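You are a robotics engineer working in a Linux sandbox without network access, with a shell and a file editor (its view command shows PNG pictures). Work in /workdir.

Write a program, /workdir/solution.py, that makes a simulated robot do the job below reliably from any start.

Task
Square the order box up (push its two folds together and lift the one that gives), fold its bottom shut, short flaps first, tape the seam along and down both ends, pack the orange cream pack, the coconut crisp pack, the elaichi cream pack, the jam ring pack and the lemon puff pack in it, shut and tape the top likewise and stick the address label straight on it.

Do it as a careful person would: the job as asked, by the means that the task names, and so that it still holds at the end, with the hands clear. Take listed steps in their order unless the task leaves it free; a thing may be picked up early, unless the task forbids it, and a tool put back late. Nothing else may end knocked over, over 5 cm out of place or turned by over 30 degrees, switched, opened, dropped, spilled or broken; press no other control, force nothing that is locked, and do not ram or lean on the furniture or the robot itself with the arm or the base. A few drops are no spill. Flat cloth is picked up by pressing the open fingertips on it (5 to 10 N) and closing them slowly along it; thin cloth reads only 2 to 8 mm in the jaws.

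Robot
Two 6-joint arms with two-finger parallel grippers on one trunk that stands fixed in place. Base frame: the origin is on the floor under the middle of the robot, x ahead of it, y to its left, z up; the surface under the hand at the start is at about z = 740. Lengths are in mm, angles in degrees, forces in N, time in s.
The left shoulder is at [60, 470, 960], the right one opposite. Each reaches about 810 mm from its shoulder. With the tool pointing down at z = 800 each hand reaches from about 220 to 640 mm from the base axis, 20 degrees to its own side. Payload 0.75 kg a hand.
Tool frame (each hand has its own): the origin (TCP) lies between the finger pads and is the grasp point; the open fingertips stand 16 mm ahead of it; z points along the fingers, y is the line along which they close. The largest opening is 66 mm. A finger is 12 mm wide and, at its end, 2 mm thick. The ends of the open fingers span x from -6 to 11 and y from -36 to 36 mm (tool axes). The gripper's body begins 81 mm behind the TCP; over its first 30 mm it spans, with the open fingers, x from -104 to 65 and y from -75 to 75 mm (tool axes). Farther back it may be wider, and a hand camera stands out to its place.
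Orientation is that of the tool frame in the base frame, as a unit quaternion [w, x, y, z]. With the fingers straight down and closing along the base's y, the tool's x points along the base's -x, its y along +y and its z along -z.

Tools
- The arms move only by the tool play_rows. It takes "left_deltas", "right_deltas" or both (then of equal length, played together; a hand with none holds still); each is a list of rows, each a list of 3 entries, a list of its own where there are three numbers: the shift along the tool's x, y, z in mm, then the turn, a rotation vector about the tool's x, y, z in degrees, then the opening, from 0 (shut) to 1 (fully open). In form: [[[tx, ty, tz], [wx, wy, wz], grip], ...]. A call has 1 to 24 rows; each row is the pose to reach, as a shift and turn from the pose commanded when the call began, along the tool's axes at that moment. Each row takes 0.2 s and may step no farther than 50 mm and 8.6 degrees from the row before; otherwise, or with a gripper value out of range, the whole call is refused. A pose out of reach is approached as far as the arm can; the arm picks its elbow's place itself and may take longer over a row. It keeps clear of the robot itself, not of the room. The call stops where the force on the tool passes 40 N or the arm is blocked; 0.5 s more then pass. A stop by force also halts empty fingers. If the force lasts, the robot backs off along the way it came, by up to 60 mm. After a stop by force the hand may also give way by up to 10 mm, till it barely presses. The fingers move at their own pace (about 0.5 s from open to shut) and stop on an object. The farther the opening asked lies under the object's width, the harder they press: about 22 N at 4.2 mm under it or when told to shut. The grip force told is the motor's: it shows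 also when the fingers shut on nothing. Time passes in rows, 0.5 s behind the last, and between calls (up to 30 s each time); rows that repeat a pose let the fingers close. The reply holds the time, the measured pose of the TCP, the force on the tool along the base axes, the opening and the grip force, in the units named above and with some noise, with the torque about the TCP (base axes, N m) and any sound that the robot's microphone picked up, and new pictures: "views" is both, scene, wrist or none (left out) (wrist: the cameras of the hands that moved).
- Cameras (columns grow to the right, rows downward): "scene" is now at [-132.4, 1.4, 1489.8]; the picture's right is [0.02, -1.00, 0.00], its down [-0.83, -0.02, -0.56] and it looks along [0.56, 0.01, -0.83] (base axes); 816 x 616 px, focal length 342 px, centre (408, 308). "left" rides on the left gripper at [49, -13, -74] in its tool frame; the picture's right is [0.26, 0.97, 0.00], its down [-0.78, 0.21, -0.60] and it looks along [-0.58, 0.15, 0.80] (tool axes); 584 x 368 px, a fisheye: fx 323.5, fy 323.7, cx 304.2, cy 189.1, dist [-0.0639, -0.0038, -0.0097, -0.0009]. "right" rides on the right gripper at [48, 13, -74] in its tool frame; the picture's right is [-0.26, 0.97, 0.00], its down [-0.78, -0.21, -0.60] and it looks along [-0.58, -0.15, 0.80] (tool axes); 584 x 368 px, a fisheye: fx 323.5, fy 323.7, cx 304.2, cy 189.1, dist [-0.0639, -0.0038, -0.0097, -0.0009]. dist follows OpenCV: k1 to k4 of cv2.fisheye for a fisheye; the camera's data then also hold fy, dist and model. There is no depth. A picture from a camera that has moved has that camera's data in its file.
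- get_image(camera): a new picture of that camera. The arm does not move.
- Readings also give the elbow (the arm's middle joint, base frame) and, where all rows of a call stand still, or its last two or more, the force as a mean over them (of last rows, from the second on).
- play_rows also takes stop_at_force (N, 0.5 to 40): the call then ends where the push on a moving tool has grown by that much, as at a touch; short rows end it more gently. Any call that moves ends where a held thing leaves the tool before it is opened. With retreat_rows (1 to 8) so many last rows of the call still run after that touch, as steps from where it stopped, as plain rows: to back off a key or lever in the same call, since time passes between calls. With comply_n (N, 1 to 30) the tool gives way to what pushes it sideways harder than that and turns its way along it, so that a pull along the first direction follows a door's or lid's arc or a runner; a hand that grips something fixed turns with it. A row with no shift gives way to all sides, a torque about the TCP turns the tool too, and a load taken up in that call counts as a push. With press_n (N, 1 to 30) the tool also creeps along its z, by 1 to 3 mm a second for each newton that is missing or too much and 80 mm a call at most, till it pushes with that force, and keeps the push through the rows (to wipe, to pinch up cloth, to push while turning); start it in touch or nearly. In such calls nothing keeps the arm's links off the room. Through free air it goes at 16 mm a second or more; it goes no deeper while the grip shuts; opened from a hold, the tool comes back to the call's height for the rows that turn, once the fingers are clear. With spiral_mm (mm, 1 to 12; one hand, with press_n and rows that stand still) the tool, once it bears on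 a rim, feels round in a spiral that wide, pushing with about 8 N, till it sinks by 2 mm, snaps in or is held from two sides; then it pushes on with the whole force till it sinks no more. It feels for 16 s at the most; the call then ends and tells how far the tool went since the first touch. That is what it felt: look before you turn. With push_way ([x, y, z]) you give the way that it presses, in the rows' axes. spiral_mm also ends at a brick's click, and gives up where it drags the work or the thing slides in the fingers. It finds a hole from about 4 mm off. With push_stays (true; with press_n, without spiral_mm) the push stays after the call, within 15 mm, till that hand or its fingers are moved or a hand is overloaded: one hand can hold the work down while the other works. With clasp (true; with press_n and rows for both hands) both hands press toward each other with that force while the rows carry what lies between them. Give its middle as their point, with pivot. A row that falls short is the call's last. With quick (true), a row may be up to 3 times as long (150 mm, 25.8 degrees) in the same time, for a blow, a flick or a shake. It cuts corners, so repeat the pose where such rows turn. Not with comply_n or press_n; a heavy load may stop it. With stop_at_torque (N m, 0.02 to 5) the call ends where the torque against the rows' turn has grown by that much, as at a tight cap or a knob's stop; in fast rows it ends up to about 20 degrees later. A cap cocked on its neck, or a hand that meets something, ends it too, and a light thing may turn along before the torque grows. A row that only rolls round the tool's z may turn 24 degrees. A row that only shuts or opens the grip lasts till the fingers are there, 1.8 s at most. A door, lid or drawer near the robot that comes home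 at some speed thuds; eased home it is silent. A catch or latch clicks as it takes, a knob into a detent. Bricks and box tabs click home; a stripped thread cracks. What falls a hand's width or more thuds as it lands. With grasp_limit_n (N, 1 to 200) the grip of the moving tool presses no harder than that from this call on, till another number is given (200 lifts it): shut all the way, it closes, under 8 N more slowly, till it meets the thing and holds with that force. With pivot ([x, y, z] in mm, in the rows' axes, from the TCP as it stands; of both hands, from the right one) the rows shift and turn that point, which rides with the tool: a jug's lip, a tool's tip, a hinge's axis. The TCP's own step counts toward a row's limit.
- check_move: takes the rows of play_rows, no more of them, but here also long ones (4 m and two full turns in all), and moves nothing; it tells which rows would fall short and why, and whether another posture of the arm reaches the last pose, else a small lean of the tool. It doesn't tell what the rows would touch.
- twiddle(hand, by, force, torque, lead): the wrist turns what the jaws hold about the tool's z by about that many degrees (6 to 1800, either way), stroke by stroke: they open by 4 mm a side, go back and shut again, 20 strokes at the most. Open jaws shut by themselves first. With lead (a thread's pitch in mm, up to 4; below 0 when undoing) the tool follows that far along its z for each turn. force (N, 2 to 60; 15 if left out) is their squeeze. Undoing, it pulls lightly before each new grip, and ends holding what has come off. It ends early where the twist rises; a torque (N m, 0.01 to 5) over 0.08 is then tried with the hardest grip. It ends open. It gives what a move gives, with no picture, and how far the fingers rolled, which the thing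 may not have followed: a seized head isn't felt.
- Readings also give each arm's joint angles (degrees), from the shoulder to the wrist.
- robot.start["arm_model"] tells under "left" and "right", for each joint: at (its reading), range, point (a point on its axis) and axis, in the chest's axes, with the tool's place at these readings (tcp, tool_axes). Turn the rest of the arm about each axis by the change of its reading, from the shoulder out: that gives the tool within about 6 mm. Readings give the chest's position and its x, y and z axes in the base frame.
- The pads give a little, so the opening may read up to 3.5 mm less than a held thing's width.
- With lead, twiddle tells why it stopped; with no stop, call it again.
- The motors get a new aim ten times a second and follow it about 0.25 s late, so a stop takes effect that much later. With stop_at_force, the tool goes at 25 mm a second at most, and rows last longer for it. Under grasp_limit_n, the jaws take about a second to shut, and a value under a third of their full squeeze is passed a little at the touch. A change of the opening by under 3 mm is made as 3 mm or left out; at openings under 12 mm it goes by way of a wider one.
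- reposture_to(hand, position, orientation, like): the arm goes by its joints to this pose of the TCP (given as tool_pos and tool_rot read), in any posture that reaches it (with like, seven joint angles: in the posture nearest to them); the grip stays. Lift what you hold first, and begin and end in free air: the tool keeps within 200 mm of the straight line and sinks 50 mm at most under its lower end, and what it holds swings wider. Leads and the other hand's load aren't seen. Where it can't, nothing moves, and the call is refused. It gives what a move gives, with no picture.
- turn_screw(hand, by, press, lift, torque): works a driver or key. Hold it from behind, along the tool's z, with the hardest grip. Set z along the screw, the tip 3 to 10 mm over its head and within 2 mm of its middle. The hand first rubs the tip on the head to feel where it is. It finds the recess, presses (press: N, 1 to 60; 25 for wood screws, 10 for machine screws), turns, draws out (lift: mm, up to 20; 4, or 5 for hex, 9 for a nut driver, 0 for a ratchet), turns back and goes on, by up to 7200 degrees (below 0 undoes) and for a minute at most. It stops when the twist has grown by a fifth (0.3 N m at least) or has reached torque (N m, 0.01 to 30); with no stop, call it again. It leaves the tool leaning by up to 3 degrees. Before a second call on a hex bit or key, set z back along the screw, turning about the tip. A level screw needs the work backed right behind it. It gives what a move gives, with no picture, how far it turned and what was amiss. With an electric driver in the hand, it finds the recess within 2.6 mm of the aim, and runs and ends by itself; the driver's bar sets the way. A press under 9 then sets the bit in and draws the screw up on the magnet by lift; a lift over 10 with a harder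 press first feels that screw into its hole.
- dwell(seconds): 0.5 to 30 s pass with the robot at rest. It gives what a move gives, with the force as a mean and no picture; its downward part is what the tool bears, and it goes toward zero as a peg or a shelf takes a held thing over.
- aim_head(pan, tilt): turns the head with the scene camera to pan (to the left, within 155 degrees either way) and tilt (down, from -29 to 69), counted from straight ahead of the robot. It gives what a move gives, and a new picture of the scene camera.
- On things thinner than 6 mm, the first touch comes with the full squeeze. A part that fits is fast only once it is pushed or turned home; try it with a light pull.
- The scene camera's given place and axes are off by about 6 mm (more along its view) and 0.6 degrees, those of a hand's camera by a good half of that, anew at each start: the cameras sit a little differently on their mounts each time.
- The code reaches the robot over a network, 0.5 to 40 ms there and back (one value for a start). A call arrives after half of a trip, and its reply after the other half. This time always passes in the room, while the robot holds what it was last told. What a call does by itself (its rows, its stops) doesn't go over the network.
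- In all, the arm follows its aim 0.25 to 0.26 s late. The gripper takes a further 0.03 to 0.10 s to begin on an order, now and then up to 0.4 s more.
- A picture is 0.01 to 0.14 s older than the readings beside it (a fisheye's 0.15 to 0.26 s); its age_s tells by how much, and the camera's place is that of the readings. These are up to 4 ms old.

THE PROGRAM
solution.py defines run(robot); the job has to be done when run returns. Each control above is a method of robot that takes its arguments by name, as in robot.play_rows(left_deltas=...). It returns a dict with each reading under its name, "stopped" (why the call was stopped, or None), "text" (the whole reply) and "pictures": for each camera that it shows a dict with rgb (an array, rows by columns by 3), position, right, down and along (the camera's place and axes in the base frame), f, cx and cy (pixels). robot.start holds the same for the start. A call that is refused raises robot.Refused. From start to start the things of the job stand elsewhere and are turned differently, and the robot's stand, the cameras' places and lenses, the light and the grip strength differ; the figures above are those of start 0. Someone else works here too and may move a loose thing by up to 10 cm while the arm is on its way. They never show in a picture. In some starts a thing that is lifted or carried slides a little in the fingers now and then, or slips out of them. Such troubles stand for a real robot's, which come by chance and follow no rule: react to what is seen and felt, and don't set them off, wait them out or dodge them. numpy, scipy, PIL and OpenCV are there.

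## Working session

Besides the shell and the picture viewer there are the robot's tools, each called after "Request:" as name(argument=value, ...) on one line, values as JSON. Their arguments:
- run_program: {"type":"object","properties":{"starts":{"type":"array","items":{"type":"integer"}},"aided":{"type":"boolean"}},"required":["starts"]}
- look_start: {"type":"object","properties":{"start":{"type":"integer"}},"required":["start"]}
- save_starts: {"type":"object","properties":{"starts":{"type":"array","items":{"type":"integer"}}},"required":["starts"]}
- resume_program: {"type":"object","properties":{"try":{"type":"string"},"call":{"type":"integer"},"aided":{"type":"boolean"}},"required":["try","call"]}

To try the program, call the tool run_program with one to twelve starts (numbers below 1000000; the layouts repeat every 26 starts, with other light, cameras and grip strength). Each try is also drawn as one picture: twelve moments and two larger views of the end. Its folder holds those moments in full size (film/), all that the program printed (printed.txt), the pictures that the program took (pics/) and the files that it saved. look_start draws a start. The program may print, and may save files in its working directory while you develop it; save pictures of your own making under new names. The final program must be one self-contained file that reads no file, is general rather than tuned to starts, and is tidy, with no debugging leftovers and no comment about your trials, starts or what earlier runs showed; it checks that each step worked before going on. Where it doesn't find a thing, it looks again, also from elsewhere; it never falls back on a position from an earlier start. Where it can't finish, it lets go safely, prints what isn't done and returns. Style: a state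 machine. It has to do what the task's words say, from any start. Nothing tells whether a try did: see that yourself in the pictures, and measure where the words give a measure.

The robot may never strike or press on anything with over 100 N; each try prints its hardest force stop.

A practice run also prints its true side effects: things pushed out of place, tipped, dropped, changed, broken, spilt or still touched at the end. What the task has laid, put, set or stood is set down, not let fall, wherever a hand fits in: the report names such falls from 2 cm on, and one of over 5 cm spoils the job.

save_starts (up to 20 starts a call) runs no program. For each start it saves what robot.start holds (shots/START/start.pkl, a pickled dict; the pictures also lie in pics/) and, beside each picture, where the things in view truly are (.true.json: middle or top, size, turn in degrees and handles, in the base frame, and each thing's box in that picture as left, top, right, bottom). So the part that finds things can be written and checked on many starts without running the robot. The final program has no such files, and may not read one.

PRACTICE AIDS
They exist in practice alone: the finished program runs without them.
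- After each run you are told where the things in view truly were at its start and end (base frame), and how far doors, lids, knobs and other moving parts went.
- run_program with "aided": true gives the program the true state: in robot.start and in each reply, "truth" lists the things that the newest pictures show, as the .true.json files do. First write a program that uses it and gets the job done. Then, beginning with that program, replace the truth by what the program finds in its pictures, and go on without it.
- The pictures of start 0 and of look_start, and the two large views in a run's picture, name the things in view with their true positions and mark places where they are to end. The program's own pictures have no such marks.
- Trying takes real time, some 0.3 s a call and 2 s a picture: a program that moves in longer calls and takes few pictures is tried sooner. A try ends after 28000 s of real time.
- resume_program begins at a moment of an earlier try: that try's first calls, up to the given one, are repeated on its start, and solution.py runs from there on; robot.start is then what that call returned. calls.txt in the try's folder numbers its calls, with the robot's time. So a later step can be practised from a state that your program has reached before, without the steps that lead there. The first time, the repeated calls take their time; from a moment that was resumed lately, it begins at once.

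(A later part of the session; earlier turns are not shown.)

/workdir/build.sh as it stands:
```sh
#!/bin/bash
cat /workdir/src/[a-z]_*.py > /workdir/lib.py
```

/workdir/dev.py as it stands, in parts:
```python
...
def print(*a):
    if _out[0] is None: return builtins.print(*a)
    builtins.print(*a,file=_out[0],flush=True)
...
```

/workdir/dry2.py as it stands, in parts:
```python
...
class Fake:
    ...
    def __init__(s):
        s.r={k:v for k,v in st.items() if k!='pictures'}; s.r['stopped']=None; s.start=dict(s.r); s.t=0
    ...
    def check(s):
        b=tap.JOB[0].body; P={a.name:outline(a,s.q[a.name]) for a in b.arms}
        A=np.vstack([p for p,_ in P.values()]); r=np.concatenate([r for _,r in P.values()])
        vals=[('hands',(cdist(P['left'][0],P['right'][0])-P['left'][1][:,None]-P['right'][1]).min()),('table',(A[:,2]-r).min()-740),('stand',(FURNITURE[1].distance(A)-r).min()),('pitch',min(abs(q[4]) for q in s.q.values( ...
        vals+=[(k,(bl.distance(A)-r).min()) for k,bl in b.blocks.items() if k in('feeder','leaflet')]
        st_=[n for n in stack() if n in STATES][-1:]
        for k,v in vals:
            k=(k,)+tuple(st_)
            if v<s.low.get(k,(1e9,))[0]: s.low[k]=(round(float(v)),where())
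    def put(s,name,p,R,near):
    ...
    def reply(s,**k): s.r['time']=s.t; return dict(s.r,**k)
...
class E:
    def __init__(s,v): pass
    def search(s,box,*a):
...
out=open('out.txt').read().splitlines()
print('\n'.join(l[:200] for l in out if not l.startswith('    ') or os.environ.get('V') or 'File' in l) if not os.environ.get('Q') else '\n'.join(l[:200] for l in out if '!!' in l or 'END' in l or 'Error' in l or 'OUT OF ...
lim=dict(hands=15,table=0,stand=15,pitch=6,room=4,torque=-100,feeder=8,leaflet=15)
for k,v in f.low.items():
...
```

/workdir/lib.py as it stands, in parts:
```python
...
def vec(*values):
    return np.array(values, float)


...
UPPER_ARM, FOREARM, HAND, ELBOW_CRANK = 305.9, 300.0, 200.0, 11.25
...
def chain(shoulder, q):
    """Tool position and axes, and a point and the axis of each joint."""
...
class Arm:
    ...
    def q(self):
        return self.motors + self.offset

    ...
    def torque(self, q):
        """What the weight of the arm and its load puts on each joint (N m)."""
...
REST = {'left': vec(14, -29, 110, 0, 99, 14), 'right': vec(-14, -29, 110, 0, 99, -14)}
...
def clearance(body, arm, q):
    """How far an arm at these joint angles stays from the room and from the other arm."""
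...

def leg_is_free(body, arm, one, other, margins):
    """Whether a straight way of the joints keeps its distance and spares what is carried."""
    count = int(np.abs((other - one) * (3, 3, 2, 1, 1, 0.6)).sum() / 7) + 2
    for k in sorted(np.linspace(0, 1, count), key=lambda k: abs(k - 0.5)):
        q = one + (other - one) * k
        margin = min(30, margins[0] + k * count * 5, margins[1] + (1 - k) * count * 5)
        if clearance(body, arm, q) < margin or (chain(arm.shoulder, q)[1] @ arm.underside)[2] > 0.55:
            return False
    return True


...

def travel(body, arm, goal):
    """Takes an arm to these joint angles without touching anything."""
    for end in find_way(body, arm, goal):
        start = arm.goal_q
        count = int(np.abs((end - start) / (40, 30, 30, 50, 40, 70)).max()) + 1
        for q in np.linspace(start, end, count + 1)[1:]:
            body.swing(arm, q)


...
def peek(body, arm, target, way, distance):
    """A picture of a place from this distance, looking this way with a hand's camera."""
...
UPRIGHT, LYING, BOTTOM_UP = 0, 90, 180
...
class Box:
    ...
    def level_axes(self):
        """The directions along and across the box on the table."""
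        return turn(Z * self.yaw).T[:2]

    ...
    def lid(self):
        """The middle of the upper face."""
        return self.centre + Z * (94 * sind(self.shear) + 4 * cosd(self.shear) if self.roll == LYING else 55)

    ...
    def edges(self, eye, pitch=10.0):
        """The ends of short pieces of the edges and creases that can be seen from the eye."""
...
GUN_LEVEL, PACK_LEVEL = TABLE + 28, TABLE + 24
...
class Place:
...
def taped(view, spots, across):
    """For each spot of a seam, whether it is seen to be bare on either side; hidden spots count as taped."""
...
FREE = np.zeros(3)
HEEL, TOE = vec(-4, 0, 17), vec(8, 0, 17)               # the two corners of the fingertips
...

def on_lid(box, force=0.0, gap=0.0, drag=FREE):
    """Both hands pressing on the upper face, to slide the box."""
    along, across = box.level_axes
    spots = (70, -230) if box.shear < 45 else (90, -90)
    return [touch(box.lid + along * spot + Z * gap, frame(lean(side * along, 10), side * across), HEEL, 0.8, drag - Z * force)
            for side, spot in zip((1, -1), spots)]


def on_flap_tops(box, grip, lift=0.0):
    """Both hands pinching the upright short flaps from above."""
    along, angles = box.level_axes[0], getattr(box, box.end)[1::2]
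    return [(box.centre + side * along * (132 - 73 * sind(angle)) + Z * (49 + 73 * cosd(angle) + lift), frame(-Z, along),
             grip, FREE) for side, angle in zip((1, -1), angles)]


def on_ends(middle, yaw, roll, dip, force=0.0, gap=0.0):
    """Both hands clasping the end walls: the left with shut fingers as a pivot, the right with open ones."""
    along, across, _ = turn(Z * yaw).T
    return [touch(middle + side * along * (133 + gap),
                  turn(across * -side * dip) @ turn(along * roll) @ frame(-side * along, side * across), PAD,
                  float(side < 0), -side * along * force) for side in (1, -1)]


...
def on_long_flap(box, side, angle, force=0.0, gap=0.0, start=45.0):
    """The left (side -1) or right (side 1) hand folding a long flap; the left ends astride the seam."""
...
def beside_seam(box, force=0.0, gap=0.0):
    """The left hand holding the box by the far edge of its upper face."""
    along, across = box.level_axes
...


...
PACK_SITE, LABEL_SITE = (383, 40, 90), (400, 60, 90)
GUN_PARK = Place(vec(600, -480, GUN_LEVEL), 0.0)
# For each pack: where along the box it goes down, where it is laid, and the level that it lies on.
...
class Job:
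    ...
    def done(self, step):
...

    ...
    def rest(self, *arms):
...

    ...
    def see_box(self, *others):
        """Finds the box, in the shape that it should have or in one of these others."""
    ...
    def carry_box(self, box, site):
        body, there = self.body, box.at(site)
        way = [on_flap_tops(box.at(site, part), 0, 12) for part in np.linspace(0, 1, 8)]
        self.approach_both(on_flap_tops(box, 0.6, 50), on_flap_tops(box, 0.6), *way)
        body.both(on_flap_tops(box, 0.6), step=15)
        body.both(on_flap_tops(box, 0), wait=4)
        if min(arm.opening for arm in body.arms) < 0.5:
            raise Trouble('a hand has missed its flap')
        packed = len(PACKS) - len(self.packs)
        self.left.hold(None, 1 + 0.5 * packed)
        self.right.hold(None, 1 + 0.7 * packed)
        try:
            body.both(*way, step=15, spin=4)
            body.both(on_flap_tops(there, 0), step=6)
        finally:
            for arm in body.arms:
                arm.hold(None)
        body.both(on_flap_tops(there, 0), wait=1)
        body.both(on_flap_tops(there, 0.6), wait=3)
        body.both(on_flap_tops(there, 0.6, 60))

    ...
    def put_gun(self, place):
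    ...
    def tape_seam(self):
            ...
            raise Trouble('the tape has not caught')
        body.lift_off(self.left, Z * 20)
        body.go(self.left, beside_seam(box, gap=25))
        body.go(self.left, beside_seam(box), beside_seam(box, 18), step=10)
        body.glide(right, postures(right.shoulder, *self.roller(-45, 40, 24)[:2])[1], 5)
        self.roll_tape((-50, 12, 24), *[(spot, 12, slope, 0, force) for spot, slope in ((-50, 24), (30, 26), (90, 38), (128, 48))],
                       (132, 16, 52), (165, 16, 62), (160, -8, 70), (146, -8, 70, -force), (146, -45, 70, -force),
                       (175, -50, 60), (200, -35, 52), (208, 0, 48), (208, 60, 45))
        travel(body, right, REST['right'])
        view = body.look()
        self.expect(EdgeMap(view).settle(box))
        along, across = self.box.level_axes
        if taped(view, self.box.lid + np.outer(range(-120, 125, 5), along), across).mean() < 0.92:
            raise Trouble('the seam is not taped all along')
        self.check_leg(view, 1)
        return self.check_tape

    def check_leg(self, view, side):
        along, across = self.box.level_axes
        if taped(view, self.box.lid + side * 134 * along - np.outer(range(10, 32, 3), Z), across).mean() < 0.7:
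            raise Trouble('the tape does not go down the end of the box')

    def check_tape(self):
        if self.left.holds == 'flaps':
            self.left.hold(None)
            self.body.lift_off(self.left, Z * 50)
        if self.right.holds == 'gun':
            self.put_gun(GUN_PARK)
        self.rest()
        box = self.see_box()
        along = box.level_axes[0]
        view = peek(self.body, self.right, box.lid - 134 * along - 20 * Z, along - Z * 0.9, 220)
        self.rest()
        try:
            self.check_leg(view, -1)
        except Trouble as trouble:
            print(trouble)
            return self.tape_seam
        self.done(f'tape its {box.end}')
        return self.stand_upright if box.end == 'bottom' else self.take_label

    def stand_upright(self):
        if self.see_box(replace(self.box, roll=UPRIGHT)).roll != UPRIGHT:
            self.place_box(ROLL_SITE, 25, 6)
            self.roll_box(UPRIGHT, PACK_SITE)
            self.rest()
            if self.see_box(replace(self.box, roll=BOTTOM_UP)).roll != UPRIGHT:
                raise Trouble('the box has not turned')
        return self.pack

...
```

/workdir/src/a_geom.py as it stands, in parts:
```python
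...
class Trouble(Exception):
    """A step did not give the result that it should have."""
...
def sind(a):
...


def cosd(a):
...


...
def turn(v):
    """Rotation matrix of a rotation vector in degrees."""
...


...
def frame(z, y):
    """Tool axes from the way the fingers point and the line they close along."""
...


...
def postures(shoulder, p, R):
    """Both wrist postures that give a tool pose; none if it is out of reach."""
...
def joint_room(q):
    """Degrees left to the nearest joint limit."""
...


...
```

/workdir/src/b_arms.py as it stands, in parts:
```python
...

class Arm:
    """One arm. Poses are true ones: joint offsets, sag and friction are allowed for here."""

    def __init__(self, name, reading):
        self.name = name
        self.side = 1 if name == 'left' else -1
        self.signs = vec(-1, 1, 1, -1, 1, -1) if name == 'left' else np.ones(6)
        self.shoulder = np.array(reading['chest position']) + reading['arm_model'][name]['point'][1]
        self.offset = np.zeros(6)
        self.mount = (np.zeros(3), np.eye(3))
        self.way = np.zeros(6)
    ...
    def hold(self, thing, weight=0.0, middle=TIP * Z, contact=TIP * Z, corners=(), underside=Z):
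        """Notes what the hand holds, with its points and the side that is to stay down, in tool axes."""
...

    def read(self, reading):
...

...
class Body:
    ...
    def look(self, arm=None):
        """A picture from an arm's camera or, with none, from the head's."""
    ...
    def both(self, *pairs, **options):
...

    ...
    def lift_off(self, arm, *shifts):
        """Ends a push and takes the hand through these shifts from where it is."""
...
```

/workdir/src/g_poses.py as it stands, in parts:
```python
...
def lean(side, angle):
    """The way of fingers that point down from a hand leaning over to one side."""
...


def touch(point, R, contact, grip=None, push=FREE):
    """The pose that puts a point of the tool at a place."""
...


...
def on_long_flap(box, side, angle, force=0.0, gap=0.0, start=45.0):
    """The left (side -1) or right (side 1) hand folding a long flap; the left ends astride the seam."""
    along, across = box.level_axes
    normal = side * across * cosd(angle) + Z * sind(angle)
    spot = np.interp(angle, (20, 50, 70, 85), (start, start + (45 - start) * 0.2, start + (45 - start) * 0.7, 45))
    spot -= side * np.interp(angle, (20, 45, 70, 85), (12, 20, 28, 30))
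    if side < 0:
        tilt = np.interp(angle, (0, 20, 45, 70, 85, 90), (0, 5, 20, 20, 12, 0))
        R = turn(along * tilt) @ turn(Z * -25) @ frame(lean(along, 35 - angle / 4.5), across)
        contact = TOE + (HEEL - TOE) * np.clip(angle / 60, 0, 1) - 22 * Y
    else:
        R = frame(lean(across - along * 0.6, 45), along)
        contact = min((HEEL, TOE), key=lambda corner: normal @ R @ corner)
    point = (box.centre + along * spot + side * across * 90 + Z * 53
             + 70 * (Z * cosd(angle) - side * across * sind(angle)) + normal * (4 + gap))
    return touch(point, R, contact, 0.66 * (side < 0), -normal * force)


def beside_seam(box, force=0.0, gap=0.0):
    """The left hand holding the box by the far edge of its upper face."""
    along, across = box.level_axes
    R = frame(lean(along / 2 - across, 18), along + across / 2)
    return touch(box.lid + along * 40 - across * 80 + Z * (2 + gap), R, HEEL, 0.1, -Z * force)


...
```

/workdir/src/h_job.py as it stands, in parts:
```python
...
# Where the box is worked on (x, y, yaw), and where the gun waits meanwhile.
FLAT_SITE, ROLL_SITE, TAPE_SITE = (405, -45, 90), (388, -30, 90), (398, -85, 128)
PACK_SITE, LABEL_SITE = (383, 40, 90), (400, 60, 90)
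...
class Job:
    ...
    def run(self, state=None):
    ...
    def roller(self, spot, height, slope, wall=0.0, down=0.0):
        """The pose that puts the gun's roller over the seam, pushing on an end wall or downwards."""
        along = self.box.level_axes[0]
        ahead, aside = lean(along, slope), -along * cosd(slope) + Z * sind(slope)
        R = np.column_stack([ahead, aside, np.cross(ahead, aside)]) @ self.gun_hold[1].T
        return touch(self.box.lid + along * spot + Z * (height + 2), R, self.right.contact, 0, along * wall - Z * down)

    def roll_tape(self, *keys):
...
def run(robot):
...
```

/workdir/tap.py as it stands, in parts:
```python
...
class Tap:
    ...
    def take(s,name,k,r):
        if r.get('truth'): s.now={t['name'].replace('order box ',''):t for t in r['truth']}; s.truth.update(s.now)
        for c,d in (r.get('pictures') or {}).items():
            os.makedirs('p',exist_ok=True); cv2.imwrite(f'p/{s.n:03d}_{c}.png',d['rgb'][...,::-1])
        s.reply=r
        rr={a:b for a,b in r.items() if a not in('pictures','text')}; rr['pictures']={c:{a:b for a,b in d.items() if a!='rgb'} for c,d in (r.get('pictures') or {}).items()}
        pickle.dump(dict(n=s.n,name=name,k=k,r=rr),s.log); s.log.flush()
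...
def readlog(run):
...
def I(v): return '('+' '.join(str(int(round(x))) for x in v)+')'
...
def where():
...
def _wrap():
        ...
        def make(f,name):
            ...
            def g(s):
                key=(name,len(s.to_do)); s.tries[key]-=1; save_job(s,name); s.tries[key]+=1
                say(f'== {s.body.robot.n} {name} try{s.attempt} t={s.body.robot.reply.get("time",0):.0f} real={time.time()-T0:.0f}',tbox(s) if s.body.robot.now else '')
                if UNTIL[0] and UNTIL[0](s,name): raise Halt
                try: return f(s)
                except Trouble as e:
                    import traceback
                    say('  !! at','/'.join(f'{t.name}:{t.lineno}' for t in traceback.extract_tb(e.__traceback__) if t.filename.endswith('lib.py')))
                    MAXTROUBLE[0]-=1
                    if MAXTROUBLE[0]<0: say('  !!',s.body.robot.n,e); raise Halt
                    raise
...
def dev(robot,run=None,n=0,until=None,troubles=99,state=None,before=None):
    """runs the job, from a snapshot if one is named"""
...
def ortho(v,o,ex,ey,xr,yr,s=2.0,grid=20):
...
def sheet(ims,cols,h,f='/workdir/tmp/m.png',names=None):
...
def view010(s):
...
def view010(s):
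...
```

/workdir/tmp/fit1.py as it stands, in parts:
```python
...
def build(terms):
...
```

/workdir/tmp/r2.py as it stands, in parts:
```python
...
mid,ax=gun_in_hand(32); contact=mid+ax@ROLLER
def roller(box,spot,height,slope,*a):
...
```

```bash
cd /workdir && python - <<'EOF'
import re
def sub(f,a,b,n=1):
    s=open(f).read(); assert s.count(a)>=1,(f,a); assert n==0 or s.count(a)==n,(f,a,s.count(a)); open(f,'w').write(s.replace(a,b))
sub('src/g_poses.py',"""        R = turn(along * tilt) @ turn(Z * -25) @ frame(lean(along, 35 - angle / 4.5), across)
""","""        R = turn(along * tilt) @ turn(Z * (min(box.yaw, 134) - 25)) @ frame(lean(X, 35 - angle / 4.5), Y)
""")
sub('src/g_poses.py',"box.lid + along * 40 - across * 80","box.lid + along * 75 - across * 80")
sub('src/h_job.py',"(398, -85, 128)","(390, -92, 135)")
sub('src/h_job.py','''        along = self.box.level_axes[0]
        ahead, aside = lean(along, slope), -along * cosd(slope) + Z * sind(slope)
        R = np.column_stack([ahead, aside, np.cross(ahead, aside)]) @ self.gun_hold[1].T
        return touch(self.box.lid + along * spot + Z * (height + 2), R, self.right.contact, 0, along * wall - Z * down)
''','''        along, arm = self.box.level_axes[0], self.right
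        for angle in slope - np.arange(0, 20, 2):
            ahead, aside = lean(along, angle), -along * cosd(angle) + Z * sind(angle)
            R = np.column_stack([ahead, aside, np.cross(ahead, aside)]) @ self.gun_hold[1].T
            pose = touch(self.box.lid + along * spot + Z * (height + 2), R, arm.contact, 0, along * wall - Z * down)
            if np.linalg.norm(pose[0] - HAND * R[:, 2] - arm.shoulder) < 590:
                break
        return pose
''')
EOF
cat > ed.py <<'EOF'
def sub(f,a,b,n=1):
    import glob
    f=glob.glob(f'/workdir/src/{f}_*.py')[0] if len(f)==1 else f
    s=open(f).read(); assert s.count(a)>=1,(f,a); assert n==0 or s.count(a)==n,(f,a,s.count(a)); open(f,'w').write(s.replace(a,b))
def between(f,a,b,new):
    """replaces from the start of a up to the start of b"""
    import glob
    f=glob.glob(f'/workdir/src/{f}_*.py')[0] if len(f)==1 else f
    s=open(f).read(); assert s.count(a)==1,(f,a,s.count(a)); i=s.index(a); j=s.index(b,i+1) if b else len(s); open(f,'w').write(s[:i]+new+s[j:])
EOF
./build.sh; python dry2.py 1
```

```text
== 0 survey try0 t=0 real=0 
== 73 park_gun try0 t=73 real=0 
== 106 square_up try0 t=150 real=2 
== 156 stand_bottom_up try0 t=268 real=3 
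== 180 present_box try0 t=317 real=3 
  !! at present_box:1553/place_box:1320/carry_box:1345/both:385/move:361/plan:268/solve:231
  !! 201 the left arm cannot reach [ 297.    1. 1068.]
HALT 201
END 201 t=356 real=5
LOW ('pitch', 'park_gun') (2, 'park_gun:1486/put_gun:1435/glide:342')
```

```bash
cd /workdir && python - <<'EOF'
from ed import *
between('g','def on_flap_tops','def on_ends','''def on_flap_tops(box, grip, lift=0.0):
    """Both hands pinching the upright short flaps from above."""
    along, angles = box.level_axes[0], getattr(box, box.end)[1::2]
    return [(box.centre + side * along * (132 - 76 * sind(angle)) + Z * (49 + 76 * cosd(angle) + lift),
             frame(lean(side * along, max(0, lift - 15) / 3), along), grip, FREE) for side, angle in zip((1, -1), angles)]


''')
sub('h',"body.both(on_flap_tops(there, 0.6, 60))","body.both(on_flap_tops(there, 0.6, 15), on_flap_tops(there, 0.6, 55))")
sub('h',"""        body.both(on_flap_tops(box, 0.6), step=15)
""","""        body.both(on_flap_tops(box, 0.6, 15), on_flap_tops(box, 0.6), step=15)
""")
EOF
./build.sh; python dry2.py 1
```

```text
== 0 survey try0 t=0 real=0 
== 73 park_gun try0 t=73 real=0 
== 106 square_up try0 t=150 real=2 
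== 156 stand_bottom_up try0 t=268 real=3 
== 180 present_box try0 t=317 real=3 
== 203 shut_flaps try0 t=355 real=4 
== 261 tape_seam try0 t=516 real=9 
== 334 check_tape try0 t=663 real=11 
== 364 stand_upright try0 t=740 real=12 
  !! at stand_upright:1710/place_box:1320/slide_box:1350/approach_both:1310/approach:1302/reach:653/posture_for:647
  !! 367 the left arm has no posture for [327. -29. 998.]
HALT 367
END 367 t=741 real=12
LOW ('pitch', 'park_gun') (2, 'park_gun:1486/put_gun:1435/glide:342')
LOW ('hands', 'tape_seam') (13, 'tape_seam:1672/roll_tape:1456')
LOW ('pitch', 'tape_seam') (2, 'tape_seam:1675')
LOW ('torque', 'tape_seam') (-110, 'tape_seam:1672/roll_tape:1456')
LOW ('pitch', 'check_tape') (2, 'check_tape:1694/put_gun:1435/glide:342')
```

```bash
cd /workdir && python - <<'EOF'
from ed import *
between('g','def on_lid','def on_flap_tops','''def on_lid(box, force=0.0, gap=0.0):
    """Both hands pressing on the upper face, to slide the box."""
    along = box.level_axes[0]
    spots = (70, -230) if box.shear < 45 else (90, -90)
    return [touch(box.lid + along * spot + Z * gap, turn(Z * (box.yaw - 25)) @ frame(lean(side * X, 10), side * Y), HEEL,
                  0.8, -Z * force) for side, spot in zip((1, -1), spots)]


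''')
s=open('dry2.py').read()
s=s.replace("('torque',-max(abs(a.torque(s.q[a.name])[1]) for a in b.arms)*10)]","('torqueL',-abs(b.left.torque(s.q['left'])[1])*10),('torque',-abs(b.right.torque(s.q['right'])[1])*10)]").replace("torque=-100","torque=-100,torqueL=-100").replace("(round(float(v)),where())","(round(float(v)),where(),[I(chain(a.shoulder,s.q[a.name])[0]) for a in b.arms])")
open('dry2.py','w').write(s)
EOF
./build.sh; python dry2.py 1; sed -n 1672p lib.py
```

```text
== 0 survey try0 t=0 real=0 
== 73 park_gun try0 t=73 real=0 
== 106 square_up try0 t=150 real=2 
== 155 stand_bottom_up try0 t=265 real=3 
== 179 present_box try0 t=314 real=3 
== 202 shut_flaps try0 t=352 real=5 
== 260 tape_seam try0 t=513 real=9 
== 333 check_tape try0 t=660 real=12 
== 363 stand_upright try0 t=737 real=12 
  !! at stand_upright:1710/place_box:1320/slide_box:1350/approach_both:1310/approach:1302/reach:653/posture_for:647
  !! 366 the left arm has no posture for [327. -29. 998.]
HALT 366
END 366 t=738 real=12
LOW ('pitch', 'park_gun') (2, 'park_gun:1486/put_gun:1435/glide:342', ['(256 520 1106)', '(555 -499 766)'])
LOW ('hands', 'tape_seam') (13, 'tape_seam:1672/roll_tape:1456', ['(392 25 935)', '(266 48 1132)'])
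LOW ('pitch', 'tape_seam') (2, 'tape_seam:1675', ['(392 25 935)', '(466 -538 1374)'])
LOW ('torque', 'tape_seam') (-110, 'tape_seam:1672/roll_tape:1456', ['(392 25 935)', '(161 151 1053)'])
LOW ('pitch', 'check_tape') (2, 'check_tape:1694/put_gun:1435/glide:342', ['(396 18 1007)', '(555 -499 766)'])
        self.roll_tape((-50, 12, 24), *[(spot, 12, slope, 0, force) for spot, slope in ((-50, 24), (30, 26), (90, 38), (128, 48))],
```

```bash
cd /workdir/tmp && cat > r4.py <<'EOF'
from r2 import *
R.hold('gun',4.5,mid+ax@(25*X),contact)
for site in((390,-92,135),(400,-67,143),(395,-85,143),(390,-100,143),(390,-100,148),(375,-100,143),(375,-120,143)):
  for roll in(180,0):
    b=Box(*site,roll,bottom=OPEN if roll else SHUT); o=[]
    for k in((128,12,48),(146,-25,70),(146,-25,62),(146,-25,55),(208,0,48),(208,60,45),(146,60,30)):
        p,T,*_=roller(b,*k); q=postures(R.shoulder,p,T)
        o.append(f'{np.linalg.norm(p-HAND*T[:,2]-R.shoulder):.0f}/'+(f'{R.torque(q[1])[1]:.1f}' if q else 'X'))
    l=[]
    for p,T,*_ in(on_long_flap(b,-1,90),beside_seam(b)):
        q=postures(L.shoulder,p,T); l.append(f'{np.linalg.norm(p-HAND*T[:,2]-L.shoulder):.0f}/'+(f'{L.torque(q[0])[1]:.1f}' if q else 'X'))
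    print(site,roll,*o,'L',*l)
EOF
python r4.py
```

```text
(390, -92, 135) 180 547/9.6 575/10.9 565/10.6 556/10.2 599/10.9 618/X 558/9.0 L 554/7.7 562/7.8
(390, -92, 135) 0 516/9.7 567/11.0 551/10.7 537/10.4 573/10.9 582/10.7 511/9.0 L 529/7.8 538/7.9
(400, -67, 143) 180 524/9.3 543/10.4 536/10.1 529/9.8 570/10.3 591/10.3 544/8.8 L 539/7.4 534/7.3
(400, -67, 143) 0 493/9.4 536/10.5 522/10.3 509/10.0 543/10.4 554/10.2 495/8.8 L 513/7.5 509/7.5
(395, -85, 143) 180 508/8.9 527/10.0 519/9.7 512/9.4 554/9.9 577/9.8 529/8.3 L 551/7.7 544/7.5
(395, -85, 143) 0 476/9.0 519/10.2 505/9.9 492/9.6 526/10.0 538/9.8 479/8.3 L 526/7.8 519/7.6
(390, -100, 143) 180 495/8.5 513/9.7 506/9.4 499/9.1 541/9.6 564/9.5 517/8.0 L 561/7.9 551/7.7
(390, -100, 143) 0 462/8.7 505/9.9 491/9.6 478/9.3 513/9.7 525/9.5 466/8.0 L 537/7.9 527/7.8
(390, -100, 148) 180 468/7.9 479/9.0 473/8.7 467/8.5 509/8.9 535/8.7 496/7.4 L 563/7.9 543/7.5
(390, -100, 148) 0 432/8.1 470/9.3 456/9.0 445/8.7 479/9.0 493/8.8 442/7.5 L 538/8.0 518/7.6
(375, -100, 143) 180 496/8.5 517/9.7 509/9.4 501/9.1 544/9.6 567/9.5 517/7.9 L 555/7.7 543/7.5
(375, -100, 143) 0 463/8.6 508/9.9 493/9.6 480/9.3 516/9.7 528/9.5 465/7.9 L 530/7.8 518/7.6
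(375, -120, 143) 180 479/8.0 497/9.3 490/9.0 482/8.6 526/9.2 550/9.0 501/7.4 L 572/8.1 557/7.8
(375, -120, 143) 0 444/8.2 489/9.5 474/9.2 460/8.9 497/9.3 510/9.0 448/7.5 L 548/8.1 533/7.9
```

```bash
cd /workdir && python - <<'EOF'
from ed import *
sub('g',"turn(Z * (box.yaw - 25)) @ frame(lean(side * X, 10)","turn(Z * (box.yaw - 45)) @ frame(lean(side * X, 10)")
sub('g',"frame(lean(side * along, max(0, lift - 15) / 3), along)","frame(lean(side * along, max(6, lift / 3)), along)")
sub('h',"(390, -92, 135)","(388, -102, 138)")
EOF
./build.sh; python dry2.py 1
```

```text
== 0 survey try0 t=0 real=0 
== 73 park_gun try0 t=73 real=0 
== 106 square_up try0 t=150 real=2 
== 156 stand_bottom_up try0 t=268 real=3 
== 180 present_box try0 t=317 real=3 
  !! at present_box:1553/place_box:1320/carry_box:1345/both:385/move:361/plan:268/solve:231
  !! 198 the right arm cannot reach [ 486. -190. 1066.]
HALT 198
END 198 t=347 real=4
LOW ('pitch', 'park_gun') (2, 'park_gun:1486/put_gun:1435/glide:342', ['(256 520 1106)', '(555 -499 766)'])
```

```bash
cd /workdir && python - <<'EOF'
from ed import *
sub('g',"frame(lean(side * along, max(6, lift / 3)), along)","frame(lean(side * Y - X, max(6, lift / 3)), along)")
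EOF
./build.sh; python dry2.py 1
```

```text
== 0 survey try0 t=0 real=0 
== 73 park_gun try0 t=73 real=0 
== 106 square_up try0 t=150 real=2 
== 156 stand_bottom_up try0 t=268 real=3 
== 180 present_box try0 t=317 real=3 
== 204 shut_flaps try0 t=358 real=4 
== 262 tape_seam try0 t=519 real=10 
  !! at tape_seam:1675/travel:624/find_way:619
  !! 322 the right arm finds no free way
HALT 322
END 322 t=631 real=21
LOW ('pitch', 'park_gun') (2, 'park_gun:1486/put_gun:1435/glide:342', ['(256 520 1106)', '(555 -499 766)'])
LOW ('hands', 'tape_seam') (13, 'tape_seam:1672/roll_tape:1456', ['(384 16 934)', '(257 31 1132)'])
LOW ('pitch', 'tape_seam') (5, 'tape_seam:1654/take_gun:1398', ['(323 -40 944)', '(552 -498 765)'])
LOW ('torque', 'tape_seam') (-104, 'tape_seam:1672/roll_tape:1456', ['(384 16 934)', '(147 128 1045)'])
```

```bash
cd /workdir && python - <<'EOF'
import sys; sys.path.insert(0,'/workdir')
from tap import *
ims=[]
for s in (0,3,7,11):
    v=view010(s); ims.append(ortho(v,vec(0,0,740),-Y,-X,(-750,850),(-950,-100),0.45,100))
sheet(ims,2,380)
EOF
```

```text
(no output)
```

View /workdir/tmp/m.png

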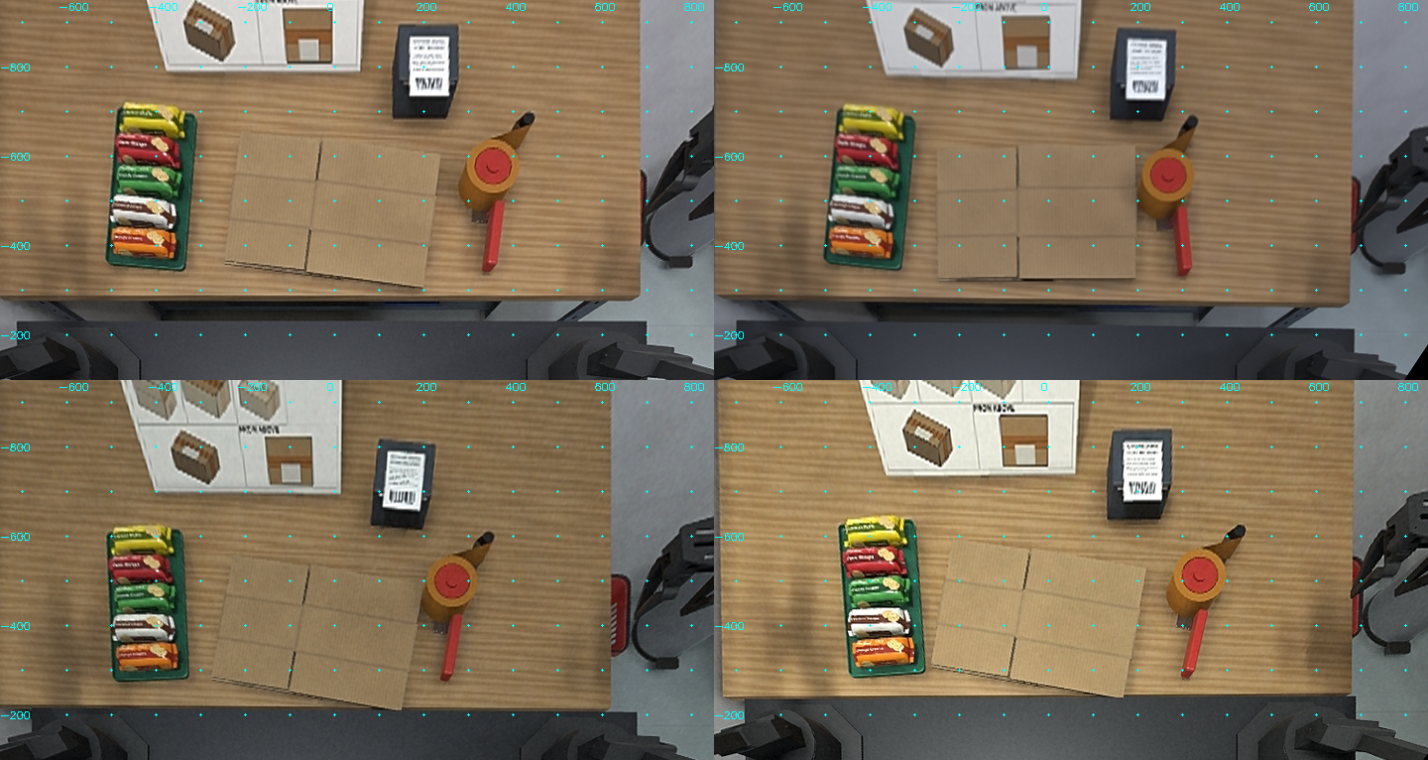

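```bash
cd /workdir && python - <<'EOF'
from ed import *
sub('h',"GUN_PARK = Place(vec(600, -480, GUN_LEVEL), 0.0)","GUN_PARK = Place(vec(585, -470, GUN_LEVEL), 25.0)")
between('h',"        travel(body, right, REST['right'])\n        view = body.look()","    def stand_upright",'''        return self.check_tape

    def check_tape(self):
        if self.right.holds == 'gun':
            self.put_gun(GUN_PARK)
        if self.left.holds == 'flaps':
            self.left.hold(None)
            self.body.lift_off(self.left, Z * 50)
        self.rest()
        box = self.see_box()
        along, across = box.level_axes
        top = self.edges.view
        end = peek(self.body, self.right, box.lid - 134 * along - 20 * Z, along - Z * 0.9, 220)
        self.rest()
        parts = [taped(top, box.lid + np.outer(range(-120, 125, 5), along), across)]
        parts += [taped(view, box.lid + side * 134 * along - np.outer(range(10, 32, 3), Z), across)
                  for view, side in ((top, 1), (end, -1))]
        if parts[0].mean() < 0.92 or min(parts[1].mean(), parts[2].mean()) < 0.7:
            print('The tape does not cover the seam and both ends.')
            return self.tape_seam
        self.done(f'tape its {box.end}')
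        return self.stand_upright if box.end == 'bottom' else self.take_label

''')
EOF
./build.sh; python dry2.py 1
```

```text
== 0 survey try0 t=0 real=0 
== 73 park_gun try0 t=73 real=0 
== 105 square_up try0 t=147 real=2 
== 155 stand_bottom_up try0 t=265 real=3 
== 179 present_box try0 t=314 real=3 
== 203 shut_flaps try0 t=355 real=5 
== 261 tape_seam try0 t=516 real=11 
== 321 check_tape try0 t=628 real=11 
  !! at check_tape:1679/put_gun:1433/travel:624/find_way:619
  !! 321 the right arm finds no free way
HALT 321
END 321 t=628 real=20
LOW ('hands', 'tape_seam') (13, 'tape_seam:1672/roll_tape:1456', ['(384 16 934)', '(257 31 1132)'])
LOW ('torque', 'tape_seam') (-104, 'tape_seam:1672/roll_tape:1456', ['(384 16 934)', '(147 128 1045)'])
```

```bash
cd /workdir && python - <<'EOF'
from ed import *
between('d','def leg_is_free','def travel(','''def joint_gap(one, other):
    return np.abs((other - one) * (3, 3, 2, 1, 1, 0.6)).sum(-1)


def leg_is_free(body, arm, one, other):
    """Whether the straight way between two nodes (joint angles, margin) keeps its distance and spares what is carried."""
    count = int(joint_gap(one[0], other[0]) / 7) + 2
    for i in sorted(range(count), key=lambda i: -(i & -i)):
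        q = one[0] + (other[0] - one[0]) * i / count
        margin = min(30, one[1] + 3 * i, other[1] + 3 * (count - i))
        if clearance(body, arm, q) < margin or (chain(arm.shoulder, q)[1] @ arm.underside)[2] > 0.55:
            return False
    return True


def find_way(body, arm, goal):
    """Joint angles to pass through on a free way to the goal: two trees of ways grow towards each other."""
    def node(q):
        return q, min(30, clearance(body, arm, q) - 3)

    def nearest(tree, q):
        return min(tree, key=lambda way: joint_gap(way[-1][0], q))

    def shortened(way):
        last = next(i for i in range(len(way) - 1, 0, -1) if i == 1 or leg_is_free(body, arm, way[0], way[i]))
        return [way[last][0]] + (shortened(way[last:]) if last < len(way) - 1 else [])

    random, ends = np.random.default_rng(0), [node(arm.goal_q), node(goal)]
    if leg_is_free(body, arm, *ends):
        return [goal]
    trees = [[[end]] for end in ends]
    for attempt in range(3000):
        own, other = trees[attempt % 2], trees[1 - attempt % 2]
        q = goal + (arm.goal_q - goal) * random.uniform(0, 1, 2).repeat(3)
        q[:3] += (REST[arm.name][:3] - q[:3]) * random.uniform(0, 1)
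        q = q + random.normal(0, 1, 6) * (15, 12, 12, 25, 25, 25) * min(2, attempt / 30)
        way = nearest(own, q)
        new = node(way[-1][0] + (q - way[-1][0]) * min(1, random.uniform(30, 200) / joint_gap(way[-1][0], q)))
        if joint_room(new[0]) < 8 or abs(new[0][4]) < 10 or new[1] < min(30, way[-1][1] + 5):
            continue
        if leg_is_free(body, arm, way[-1], new):
            own.append(way + [new])
            rest = nearest(other, new[0])
            if leg_is_free(body, arm, new, rest[-1]):
                way = own[-1] + rest[::-1]
                return shortened(way[::-1] if attempt % 2 else way)
    raise Trouble(f'the {arm.name} arm finds no free way')


''')
sub('h','''        if self.right.holds == 'gun':
            self.put_gun(GUN_PARK)
        if self.left.holds == 'flaps':
            self.left.hold(None)
            self.body.lift_off(self.left, Z * 50)
        self.rest()
''','''        if self.left.holds == 'flaps':
            self.left.hold(None)
            self.body.lift_off(self.left, Z * 50)
        self.rest(self.left)
        if self.right.holds == 'gun':
            self.put_gun(GUN_PARK)
        self.rest()
''')
EOF
./build.sh; python dry2.py 1
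```

```text
== 0 survey try0 t=0 real=0 
== 73 park_gun try0 t=73 real=0 
== 103 square_up try0 t=141 real=1 
== 152 stand_bottom_up try0 t=256 real=2 
== 175 present_box try0 t=302 real=2 
== 195 shut_flaps try0 t=331 real=3 
== 240 tape_seam try0 t=453 real=3 
== 300 check_tape try0 t=565 real=4 
Traceback (most recent call last):
  File "/workdir/tap.py", line 117, in dev
  File "/workdir/lib.py", line 1221, in run
  File "/workdir/tap.py", line 96, in g
  File "/workdir/lib.py", line 1694, in check_tape
AttributeError: 'E' object has no attribute 'view'

END 321 t=621 real=4
LOW ('hands', 'tape_seam') (13, 'tape_seam:1679/roll_tape:1463', ['(384 16 934)', '(257 31 1132)'])
LOW ('torque', 'tape_seam') (-104, 'tape_seam:1679/roll_tape:1463', ['(384 16 934)', '(147 128 1045)'])
LOW ('torque', 'check_tape') (-104, 'check_tape:1690/put_gun:1440', ['(254 519 1101)', '(490 23 1204)'])
```

```bash
cd /workdir && python - <<'EOF'
from ed import *
sub('d','''        if clearance(body, arm, q) < margin or (chain(arm.shoulder, q)[1] @ arm.underside)[2] > 0.55:
''','''        if (clearance(body, arm, q) < margin or (chain(arm.shoulder, q)[1] @ arm.underside)[2] > 0.55
                or arm.torque(q)[1] > strain):
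''')
sub('d','''    count = int(joint_gap(one[0], other[0]) / 7) + 2
''','''    count = int(joint_gap(one[0], other[0]) / 7) + 2
    strain = max(MOST_TORQUE, *(arm.torque(q)[1] + 0.1 for q, _ in (one, other)))
''')
sub('d',"or new[1] < min(30, way[-1][1] + 5):","or new[1] < min(30, way[-1][1] + 5) or arm.torque(new[0])[1] > MOST_TORQUE:")
sub('b',"\n\nclass Arm:","MOST_TORQUE = 10.0                                      # the shoulder cannot bear much more (N m)\n\n\nclass Arm:")
sub('/workdir/dry2.py',"def __init__(s,v): pass","def __init__(s,v): s.view=v")
EOF
./build.sh; python dry2.py 1
```

```text
== 0 survey try0 t=0 real=0 
== 73 park_gun try0 t=73 real=0 
== 103 square_up try0 t=141 real=2 
== 152 stand_bottom_up try0 t=256 real=3 
== 175 present_box try0 t=302 real=3 
== 195 shut_flaps try0 t=331 real=3 
== 240 tape_seam try0 t=453 real=5 
== 300 check_tape try0 t=565 real=5 
== 331 stand_upright try0 t=645 real=5 
  !! at stand_upright:1711/place_box:1330/slide_box:1360/approach_both:1320/approach:1312/reach:663/posture_for:657
  !! 338 the right arm has no posture for [ 455. -161.  998.]
HALT 338
END 338 t=656 real=5
LOW ('hands', 'tape_seam') (13, 'tape_seam:1682/roll_tape:1466', ['(384 16 934)', '(257 31 1132)'])
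LOW ('torque', 'tape_seam') (-104, 'tape_seam:1682/roll_tape:1466', ['(384 16 934)', '(147 128 1045)'])
```

```bash
cd /workdir && python - <<'EOF'
from ed import *
between('g',"    return [touch(box.lid + along * spot + Z * gap, turn","def on_flap_tops",'''    return [touch(box.lid + along * spot + Z * gap, turn(Z * (box.yaw + twist)) @ frame(lean(X, 10), Y), HEEL, 0.8, -Z * force)
            for twist, spot in zip((-45, 180), spots)]


''')
EOF
./build.sh; python dry2.py 1
```

```text
The box is packed, taped and labelled.
== 0 survey try0 t=0 real=0 
== 73 park_gun try0 t=73 real=0 
== 103 square_up try0 t=141 real=2 
== 152 stand_bottom_up try0 t=256 real=3 
== 175 present_box try0 t=302 real=3 
== 195 shut_flaps try0 t=331 real=3 
== 240 tape_seam try0 t=453 real=5 
== 300 check_tape try0 t=565 real=5 
== 331 stand_upright try0 t=645 real=5 
== 373 pack try0 t=734 real=6 
== 401 pack try0 t=774 real=6 
== 431 pack try0 t=821 real=7 
== 461 pack try0 t=867 real=7 
== 491 pack try0 t=912 real=7 
== 521 present_box try0 t=957 real=7 
== 541 shut_flaps try0 t=987 real=8 
== 586 tape_seam try0 t=1108 real=9 
== 645 check_tape try0 t=1217 real=9 
== 676 take_label try0 t=1297 real=9 
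== 710 stick_label try0 t=1365 real=10 
== 740 return_gun try0 t=1436 real=10 
  !! 771 The box is packed, taped and labelled.
END 771 t=1507 real=10
LOW ('hands', 'tape_seam') (13, 'tape_seam:1682/roll_tape:1466', ['(381 19 844)', '(251 37 1039)'])
LOW ('stand', 'tape_seam') (14, 'tape_seam:1682/roll_tape:1466', ['(381 19 844)', '(191 114 914)'])
LOW ('pitch', 'tape_seam') (3, 'tape_seam:1681/glide:343', ['(381 19 844)', '(396 -150 1103)'])
LOW ('torque', 'tape_seam') (-106, 'tape_seam:1682/roll_tape:1466', ['(381 19 844)', '(146 132 960)'])
LOW ('pitch', 'check_tape') (4, 'check_tape:1693/put_gun:1443', ['(254 519 1101)', '(580 -194 1210)'])
LOW ('feeder', 'take_label') (-21, 'take_label:1787', ['(254 519 1101)', '(578 -188 844)'])
```

```bash
cd /workdir && cat > mk.sh <<'EOF'
#!/bin/bash
# mk.sh "args of dev()" -> writes the dev solution.py
./build.sh; printf 'import sys; sys.path.insert(0,"/workdir")\nfrom tap import *\n%b\ndef run(robot): dev(robot,%s)\n' "$2" "$1" > /workdir/solution.py
EOF
cat > o.sh <<'EOF'
#!/bin/bash
# o.sh [run]: the dev log of a run
D=${1:+$(ls -d /workdir/runs/$1* | tail -1)}; D=${D:-$(ls -d /workdir/runs/* | tail -1)}; ln -sfn $D /workdir/last; echo $D; cut -c1-${W:-200} $D/out.txt | sed -E 's/ b\(0 0 0 0\)//g; s/ t\(0 0 0 0\)//g; s/ b\(90 90 90 90\)/ B/g; s/ t\(90 90 90 90\)/ T/g; s/ lag\([^)]*\)//g; s/ F\([^)]*\)//g' | tail -${N:-70}
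EOF
cat > c.sh <<'EOF'
#!/bin/bash
# c.sh from to: the call log of the last run
awk -v a=$1 -v b=$2 '$1>=a && $1<=b' /workdir/last/calls.log | grep -v "${X:- swing }" | sed -E 's/ b\(0 0 0 0\)//g; s/ t\(0 0 0 0\)//g; s/ b\(90 90 90 90\)/ B/g; s/ t\(90 90 90 90\)/ T/g; s/ F\([^)]*\)//g; s/^([0-9]+) [^ ]*\/([a-z_]+:[0-9]+) /\1 \2 /' | cut -c1-${W:-230}
EOF
chmod +x *.sh; ./mk.sh "troubles=0"; cat solution.py
```

```text
import sys; sys.path.insert(0,"/workdir")
from tap import *

def run(robot): dev(robot,troubles=0)
```

Request:
run_program(starts=[2], aided=true)

```text
start 2: the program ran to its end; ended at 199 s after 156 calls; force stops 0; side effects: none; picture: runs/068_start2/film.png
truly, at the start (base frame, mm): order box middle [467.0, 104.0, 742.0], turned -82.0 degrees; orange cream pack middle [367.0, 371.0, 766.0], turned -84.0 degrees; order box inside top [420.0, 97.0, 833.0], turned -82.0 degrees; coconut crisp pack middle [431.0, 382.0, 766.0], turned -87.0 degrees; elaichi cream pack middle [495.0, 381.0, 766.0], turned -83.0 degrees; jam ring pack middle [558.0, 393.0, 766.0], turned -86.0 degrees; lemon puff pack middle [622.0, 392.0, 766.0], turned -84.0 degrees; address label middle [700.0, -188.0, 815.0], turned -91.0 degrees; order box back bottom flap middle [394.0, -88.0, 752.0], turned to 0.0 degrees (shut 90.0, open 0.0); order box front bottom flap middle [369.0, 90.0, 742.0], turned to 0.0 degrees (shut 90.0, open 0.0); order box left bottom flap middle [367.0, 130.0, 749.0], turned to 0.0 degrees (shut 90.0, open 0.0); order box back wall middle [492.0, -74.0, 752.0], turned to 178.0 degrees (shut 90.0, open 0.0); order box left wall middle [461.0, 143.0, 749.0], turned to 2.0 degrees (shut 90.0, open 0.0); order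 tray middle [495.0, 384.0, 746.0], turned -85.0 degrees; order box back top flap middle [590.0, -60.0, 752.0], turned to 0.0 degrees (shut 90.0, open 0.0); order box front top flap middle [564.0, 118.0, 742.0], turned to 0.0 degrees (shut 90.0, open 0.0)
truly, at the end (base frame, mm): order box middle [467.0, 104.0, 742.0], turned -82.0 degrees; orange cream pack middle [367.0, 371.0, 766.0], turned -84.0 degrees; order box inside top [420.0, 97.0, 833.0], turned -82.0 degrees; coconut crisp pack middle [431.0, 382.0, 766.0], turned -87.0 degrees; elaichi cream pack middle [495.0, 381.0, 766.0], turned -83.0 degrees; jam ring pack middle [558.0, 393.0, 766.0], turned -86.0 degrees; lemon puff pack middle [622.0, 392.0, 766.0], turned -84.0 degrees; address label middle [700.0, -188.0, 815.0], turned -91.0 degrees; order box front bottom flap middle [369.0, 90.0, 742.0], turned to 0.0 degrees (shut 90.0, open 0.0); order box back bottom flap middle [394.0, -88.0, 752.0], turned to 0.0 degrees (shut 90.0, open 0.0); order box left bottom flap middle [367.0, 130.0, 749.0], turned to 0.0 degrees (shut 90.0, open 0.0); order box back wall middle [492.0, -74.0, 752.0], turned to 178.0 degrees (shut 90.0, open 0.0); order box left wall middle [461.0, 143.0, 749.0], turned to 2.0 degrees (shut 90.0, open 0.0); order box right bottom flap middle [404.0, -128.0, 745.0], turned to -0.0 degrees (shut 90.0, open 0.0); order box right wall middle [498.0, -114.0, 745.0], turned to 2.0 degrees (shut 90.0, open 0.0); order box front top flap middle [564.0, 118.0, 742.0], turned to 0.0 degrees (shut 90.0, open 0.0)
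truly, parts that move: order box back bottom flap turns from 90 (shut) to 0 (open) degrees: 0 at the start, 0 to 0 on the way, 0 at the end; order box front bottom flap turns from 90 (shut) to 0 (open) degrees: 0 at the start, 0 to 0 on the way, 0 at the end; order box left bottom flap turns from 90 (shut) to 0 (open) degrees: 0 at the start, 0 to 0 on the way, 0 at the end; order box back wall turns from 90 (shut) to 0 (open) degrees: 178 at the start, 178 to 178 on the way, 178 at the end; order box left wall turns from 90 (shut) to 0 (open) degrees: 2 at the start, 2 to 2 on the way, 2 at the end; order box back top flap turns from 90 (shut) to 0 (open) degrees: 0 at the start, 0 to 0 on the way, 0 at the end; order box front top flap turns from 90 (shut) to 0 (open) degrees: 0 at the start, 0 to 0 on the way, 0 at the end; order box left top flap turns from 90 (shut) to 0 (open) degrees: 0 at the start, 0 to 0 on the way, 0 at the end
```

```bash
cd /workdir && ./o.sh
```

```text
/workdir/runs/068_start2
== 0 survey try0 t=0 real=0 [466.5 103.9 yaw98.2 r90 s2]
    61 see_box [464.0 103.8 yaw98.0 r90 s2] c0.21 TNone e99
    63 see_gun (453 -340 768) -1.8 T(454 -343 769) yaw-1.0 tilt0
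    65 see_pack orange cream pack (366 369 764) 96.8 T(367 371 766) yaw-84.0 tilt0
    67 see_pack coconut crisp pack (434 381 764) 93.5 T(431 382 766) yaw-87.0 tilt0
    69 see_pack elaichi cream pack (496 382 764) 97.0 T(495 381 766) yaw-83.0 tilt0
    71 see_pack jam ring pack (560 394 764) 93.5 T(558 393 766) yaw-86.0 tilt0
    73 see_pack lemon puff pack (625 391 764) 93.2 T(622 392 766) yaw-84.0 tilt0
== 73 park_gun try0 t=0 real=57 None e99
    75 see_gun (453 -340 768) -1.8 T(454 -343 769) yaw-1.0 tilt0
REFUSED reposture_to it found no way there; nothing moved (6 14 0 124 75 7 -74)
    103 see_gun (586 -463 768) 23.0 T?
== 103 square_up try0 t=0 real=76 None e99
    105 see_box [464.0 103.7 yaw98.0 r90 s2] c0.21 TNone e99
    105 see_shear [464.0 103.7 yaw98.0 r90 s2]
    120 see_box [463.7 103.7 yaw98.1 r90 s2] c0.17 T[466.5 103.8 yaw98.1 r90 s2]
    131 see_box [463.7 103.7 yaw98.1 r90 s2] c0.17 T[466.5 103.8 yaw98.1 r90 s2]
    142 see_box [463.7 103.7 yaw98.1 r90 s2] c0.17 T[466.5 103.8 yaw98.1 r90 s2]
    153 see_box [463.8 103.7 yaw98.1 r90 s2] c0.17 T[466.5 103.8 yaw98.1 r90 s2]
  !! at square_up:1513/place_box:1334
  !! 153 the box does not go to its site
HALT 153
END 155 t=0 real=142
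```

```bash
cd /workdir && ./c.sh 76 100 | cut -c1-170; ./c.sh 104 120; python -c "
from tap import *
print([k for k in readlog('068_start2')[5]['r']])"; grep -n "drag" -i runs/02[0-4]_start1/solution.py | head
```

```text
76 take_gun:1399 R(251 -524 1098) lag(-3 0 -1) push(3 0 1) o50   None e99
81 take_gun:1403 look right
85 take_gun:1408 R(396 -355 758) lag(-1 1 0) push(-1 -1 2) o22   [466.6 103.9 yaw98.2 r90 s2]
96 put_gun:1447 R(544 -511 757) lag(2 -1 1) push(-5 0 3) o50   [466.6 103.9 yaw98.2 r90 s2]
105 seek:1265 look scene
106 approach:1311 L(257 513 1104) lag(0 1 5) push(2 0 -9) o53   None e99
110 approach:1311 R(255 -519 1098) lag(-2 0 -1) push(3 -1 1) o53   [466.6 103.9 yaw98.1 r90 s2]
115 approach:1313 look scene
116 slide_box:1361 L(450 174 849) lag(-4 1 -10) push(-1 1 1) o53 | R(491 -125 845) lag(-5 -2 -13) push(-2 -2 2) o53   [466.6 103.8 yaw98.2 r90 s2]
117 slide_box:1363 L(402 26 851) lag(-3 2 -8) push(1 0 0) o53 | R(402 -278 853) lag(-3 -4 -5) push(0 1 1) o53   [466.5 103.8 yaw98.1 r90 s2]
118 slide_box:1363 L(403 24 919) lag(-1 -1 0) push(0 0 1) o53 | R(406 -275 920) lag(1 -1 1) push(-1 0 0) o53   [466.5 103.8 yaw98.1 r90 s2]
120 seek:1265 look scene
['stopped', 'taken', 'truth', 'pictures']
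```

```bash
cd /workdir && python - <<'EOF'
from ed import *
sub('e',"        return self.centre + Z * (94 * sind(self.shear) + 4 * cosd(self.shear) if self.roll == LYING else 55)","        return self.centre + Z * (180 * sind(self.shear) - 87 if self.roll == LYING else 55)")
sub('/workdir/tap.py',"        s.reply=r\n","        s.reply=r; s.t=r.get('time',getattr(s,'t',0) if 't' in s.__dict__ else 0)\n")
sub('/workdir/tap.py','.reply.get("time",0)','.t',0)
EOF
./mk.sh "run='068_start2',n=103,troubles=0"
```

```text
(no output)
```

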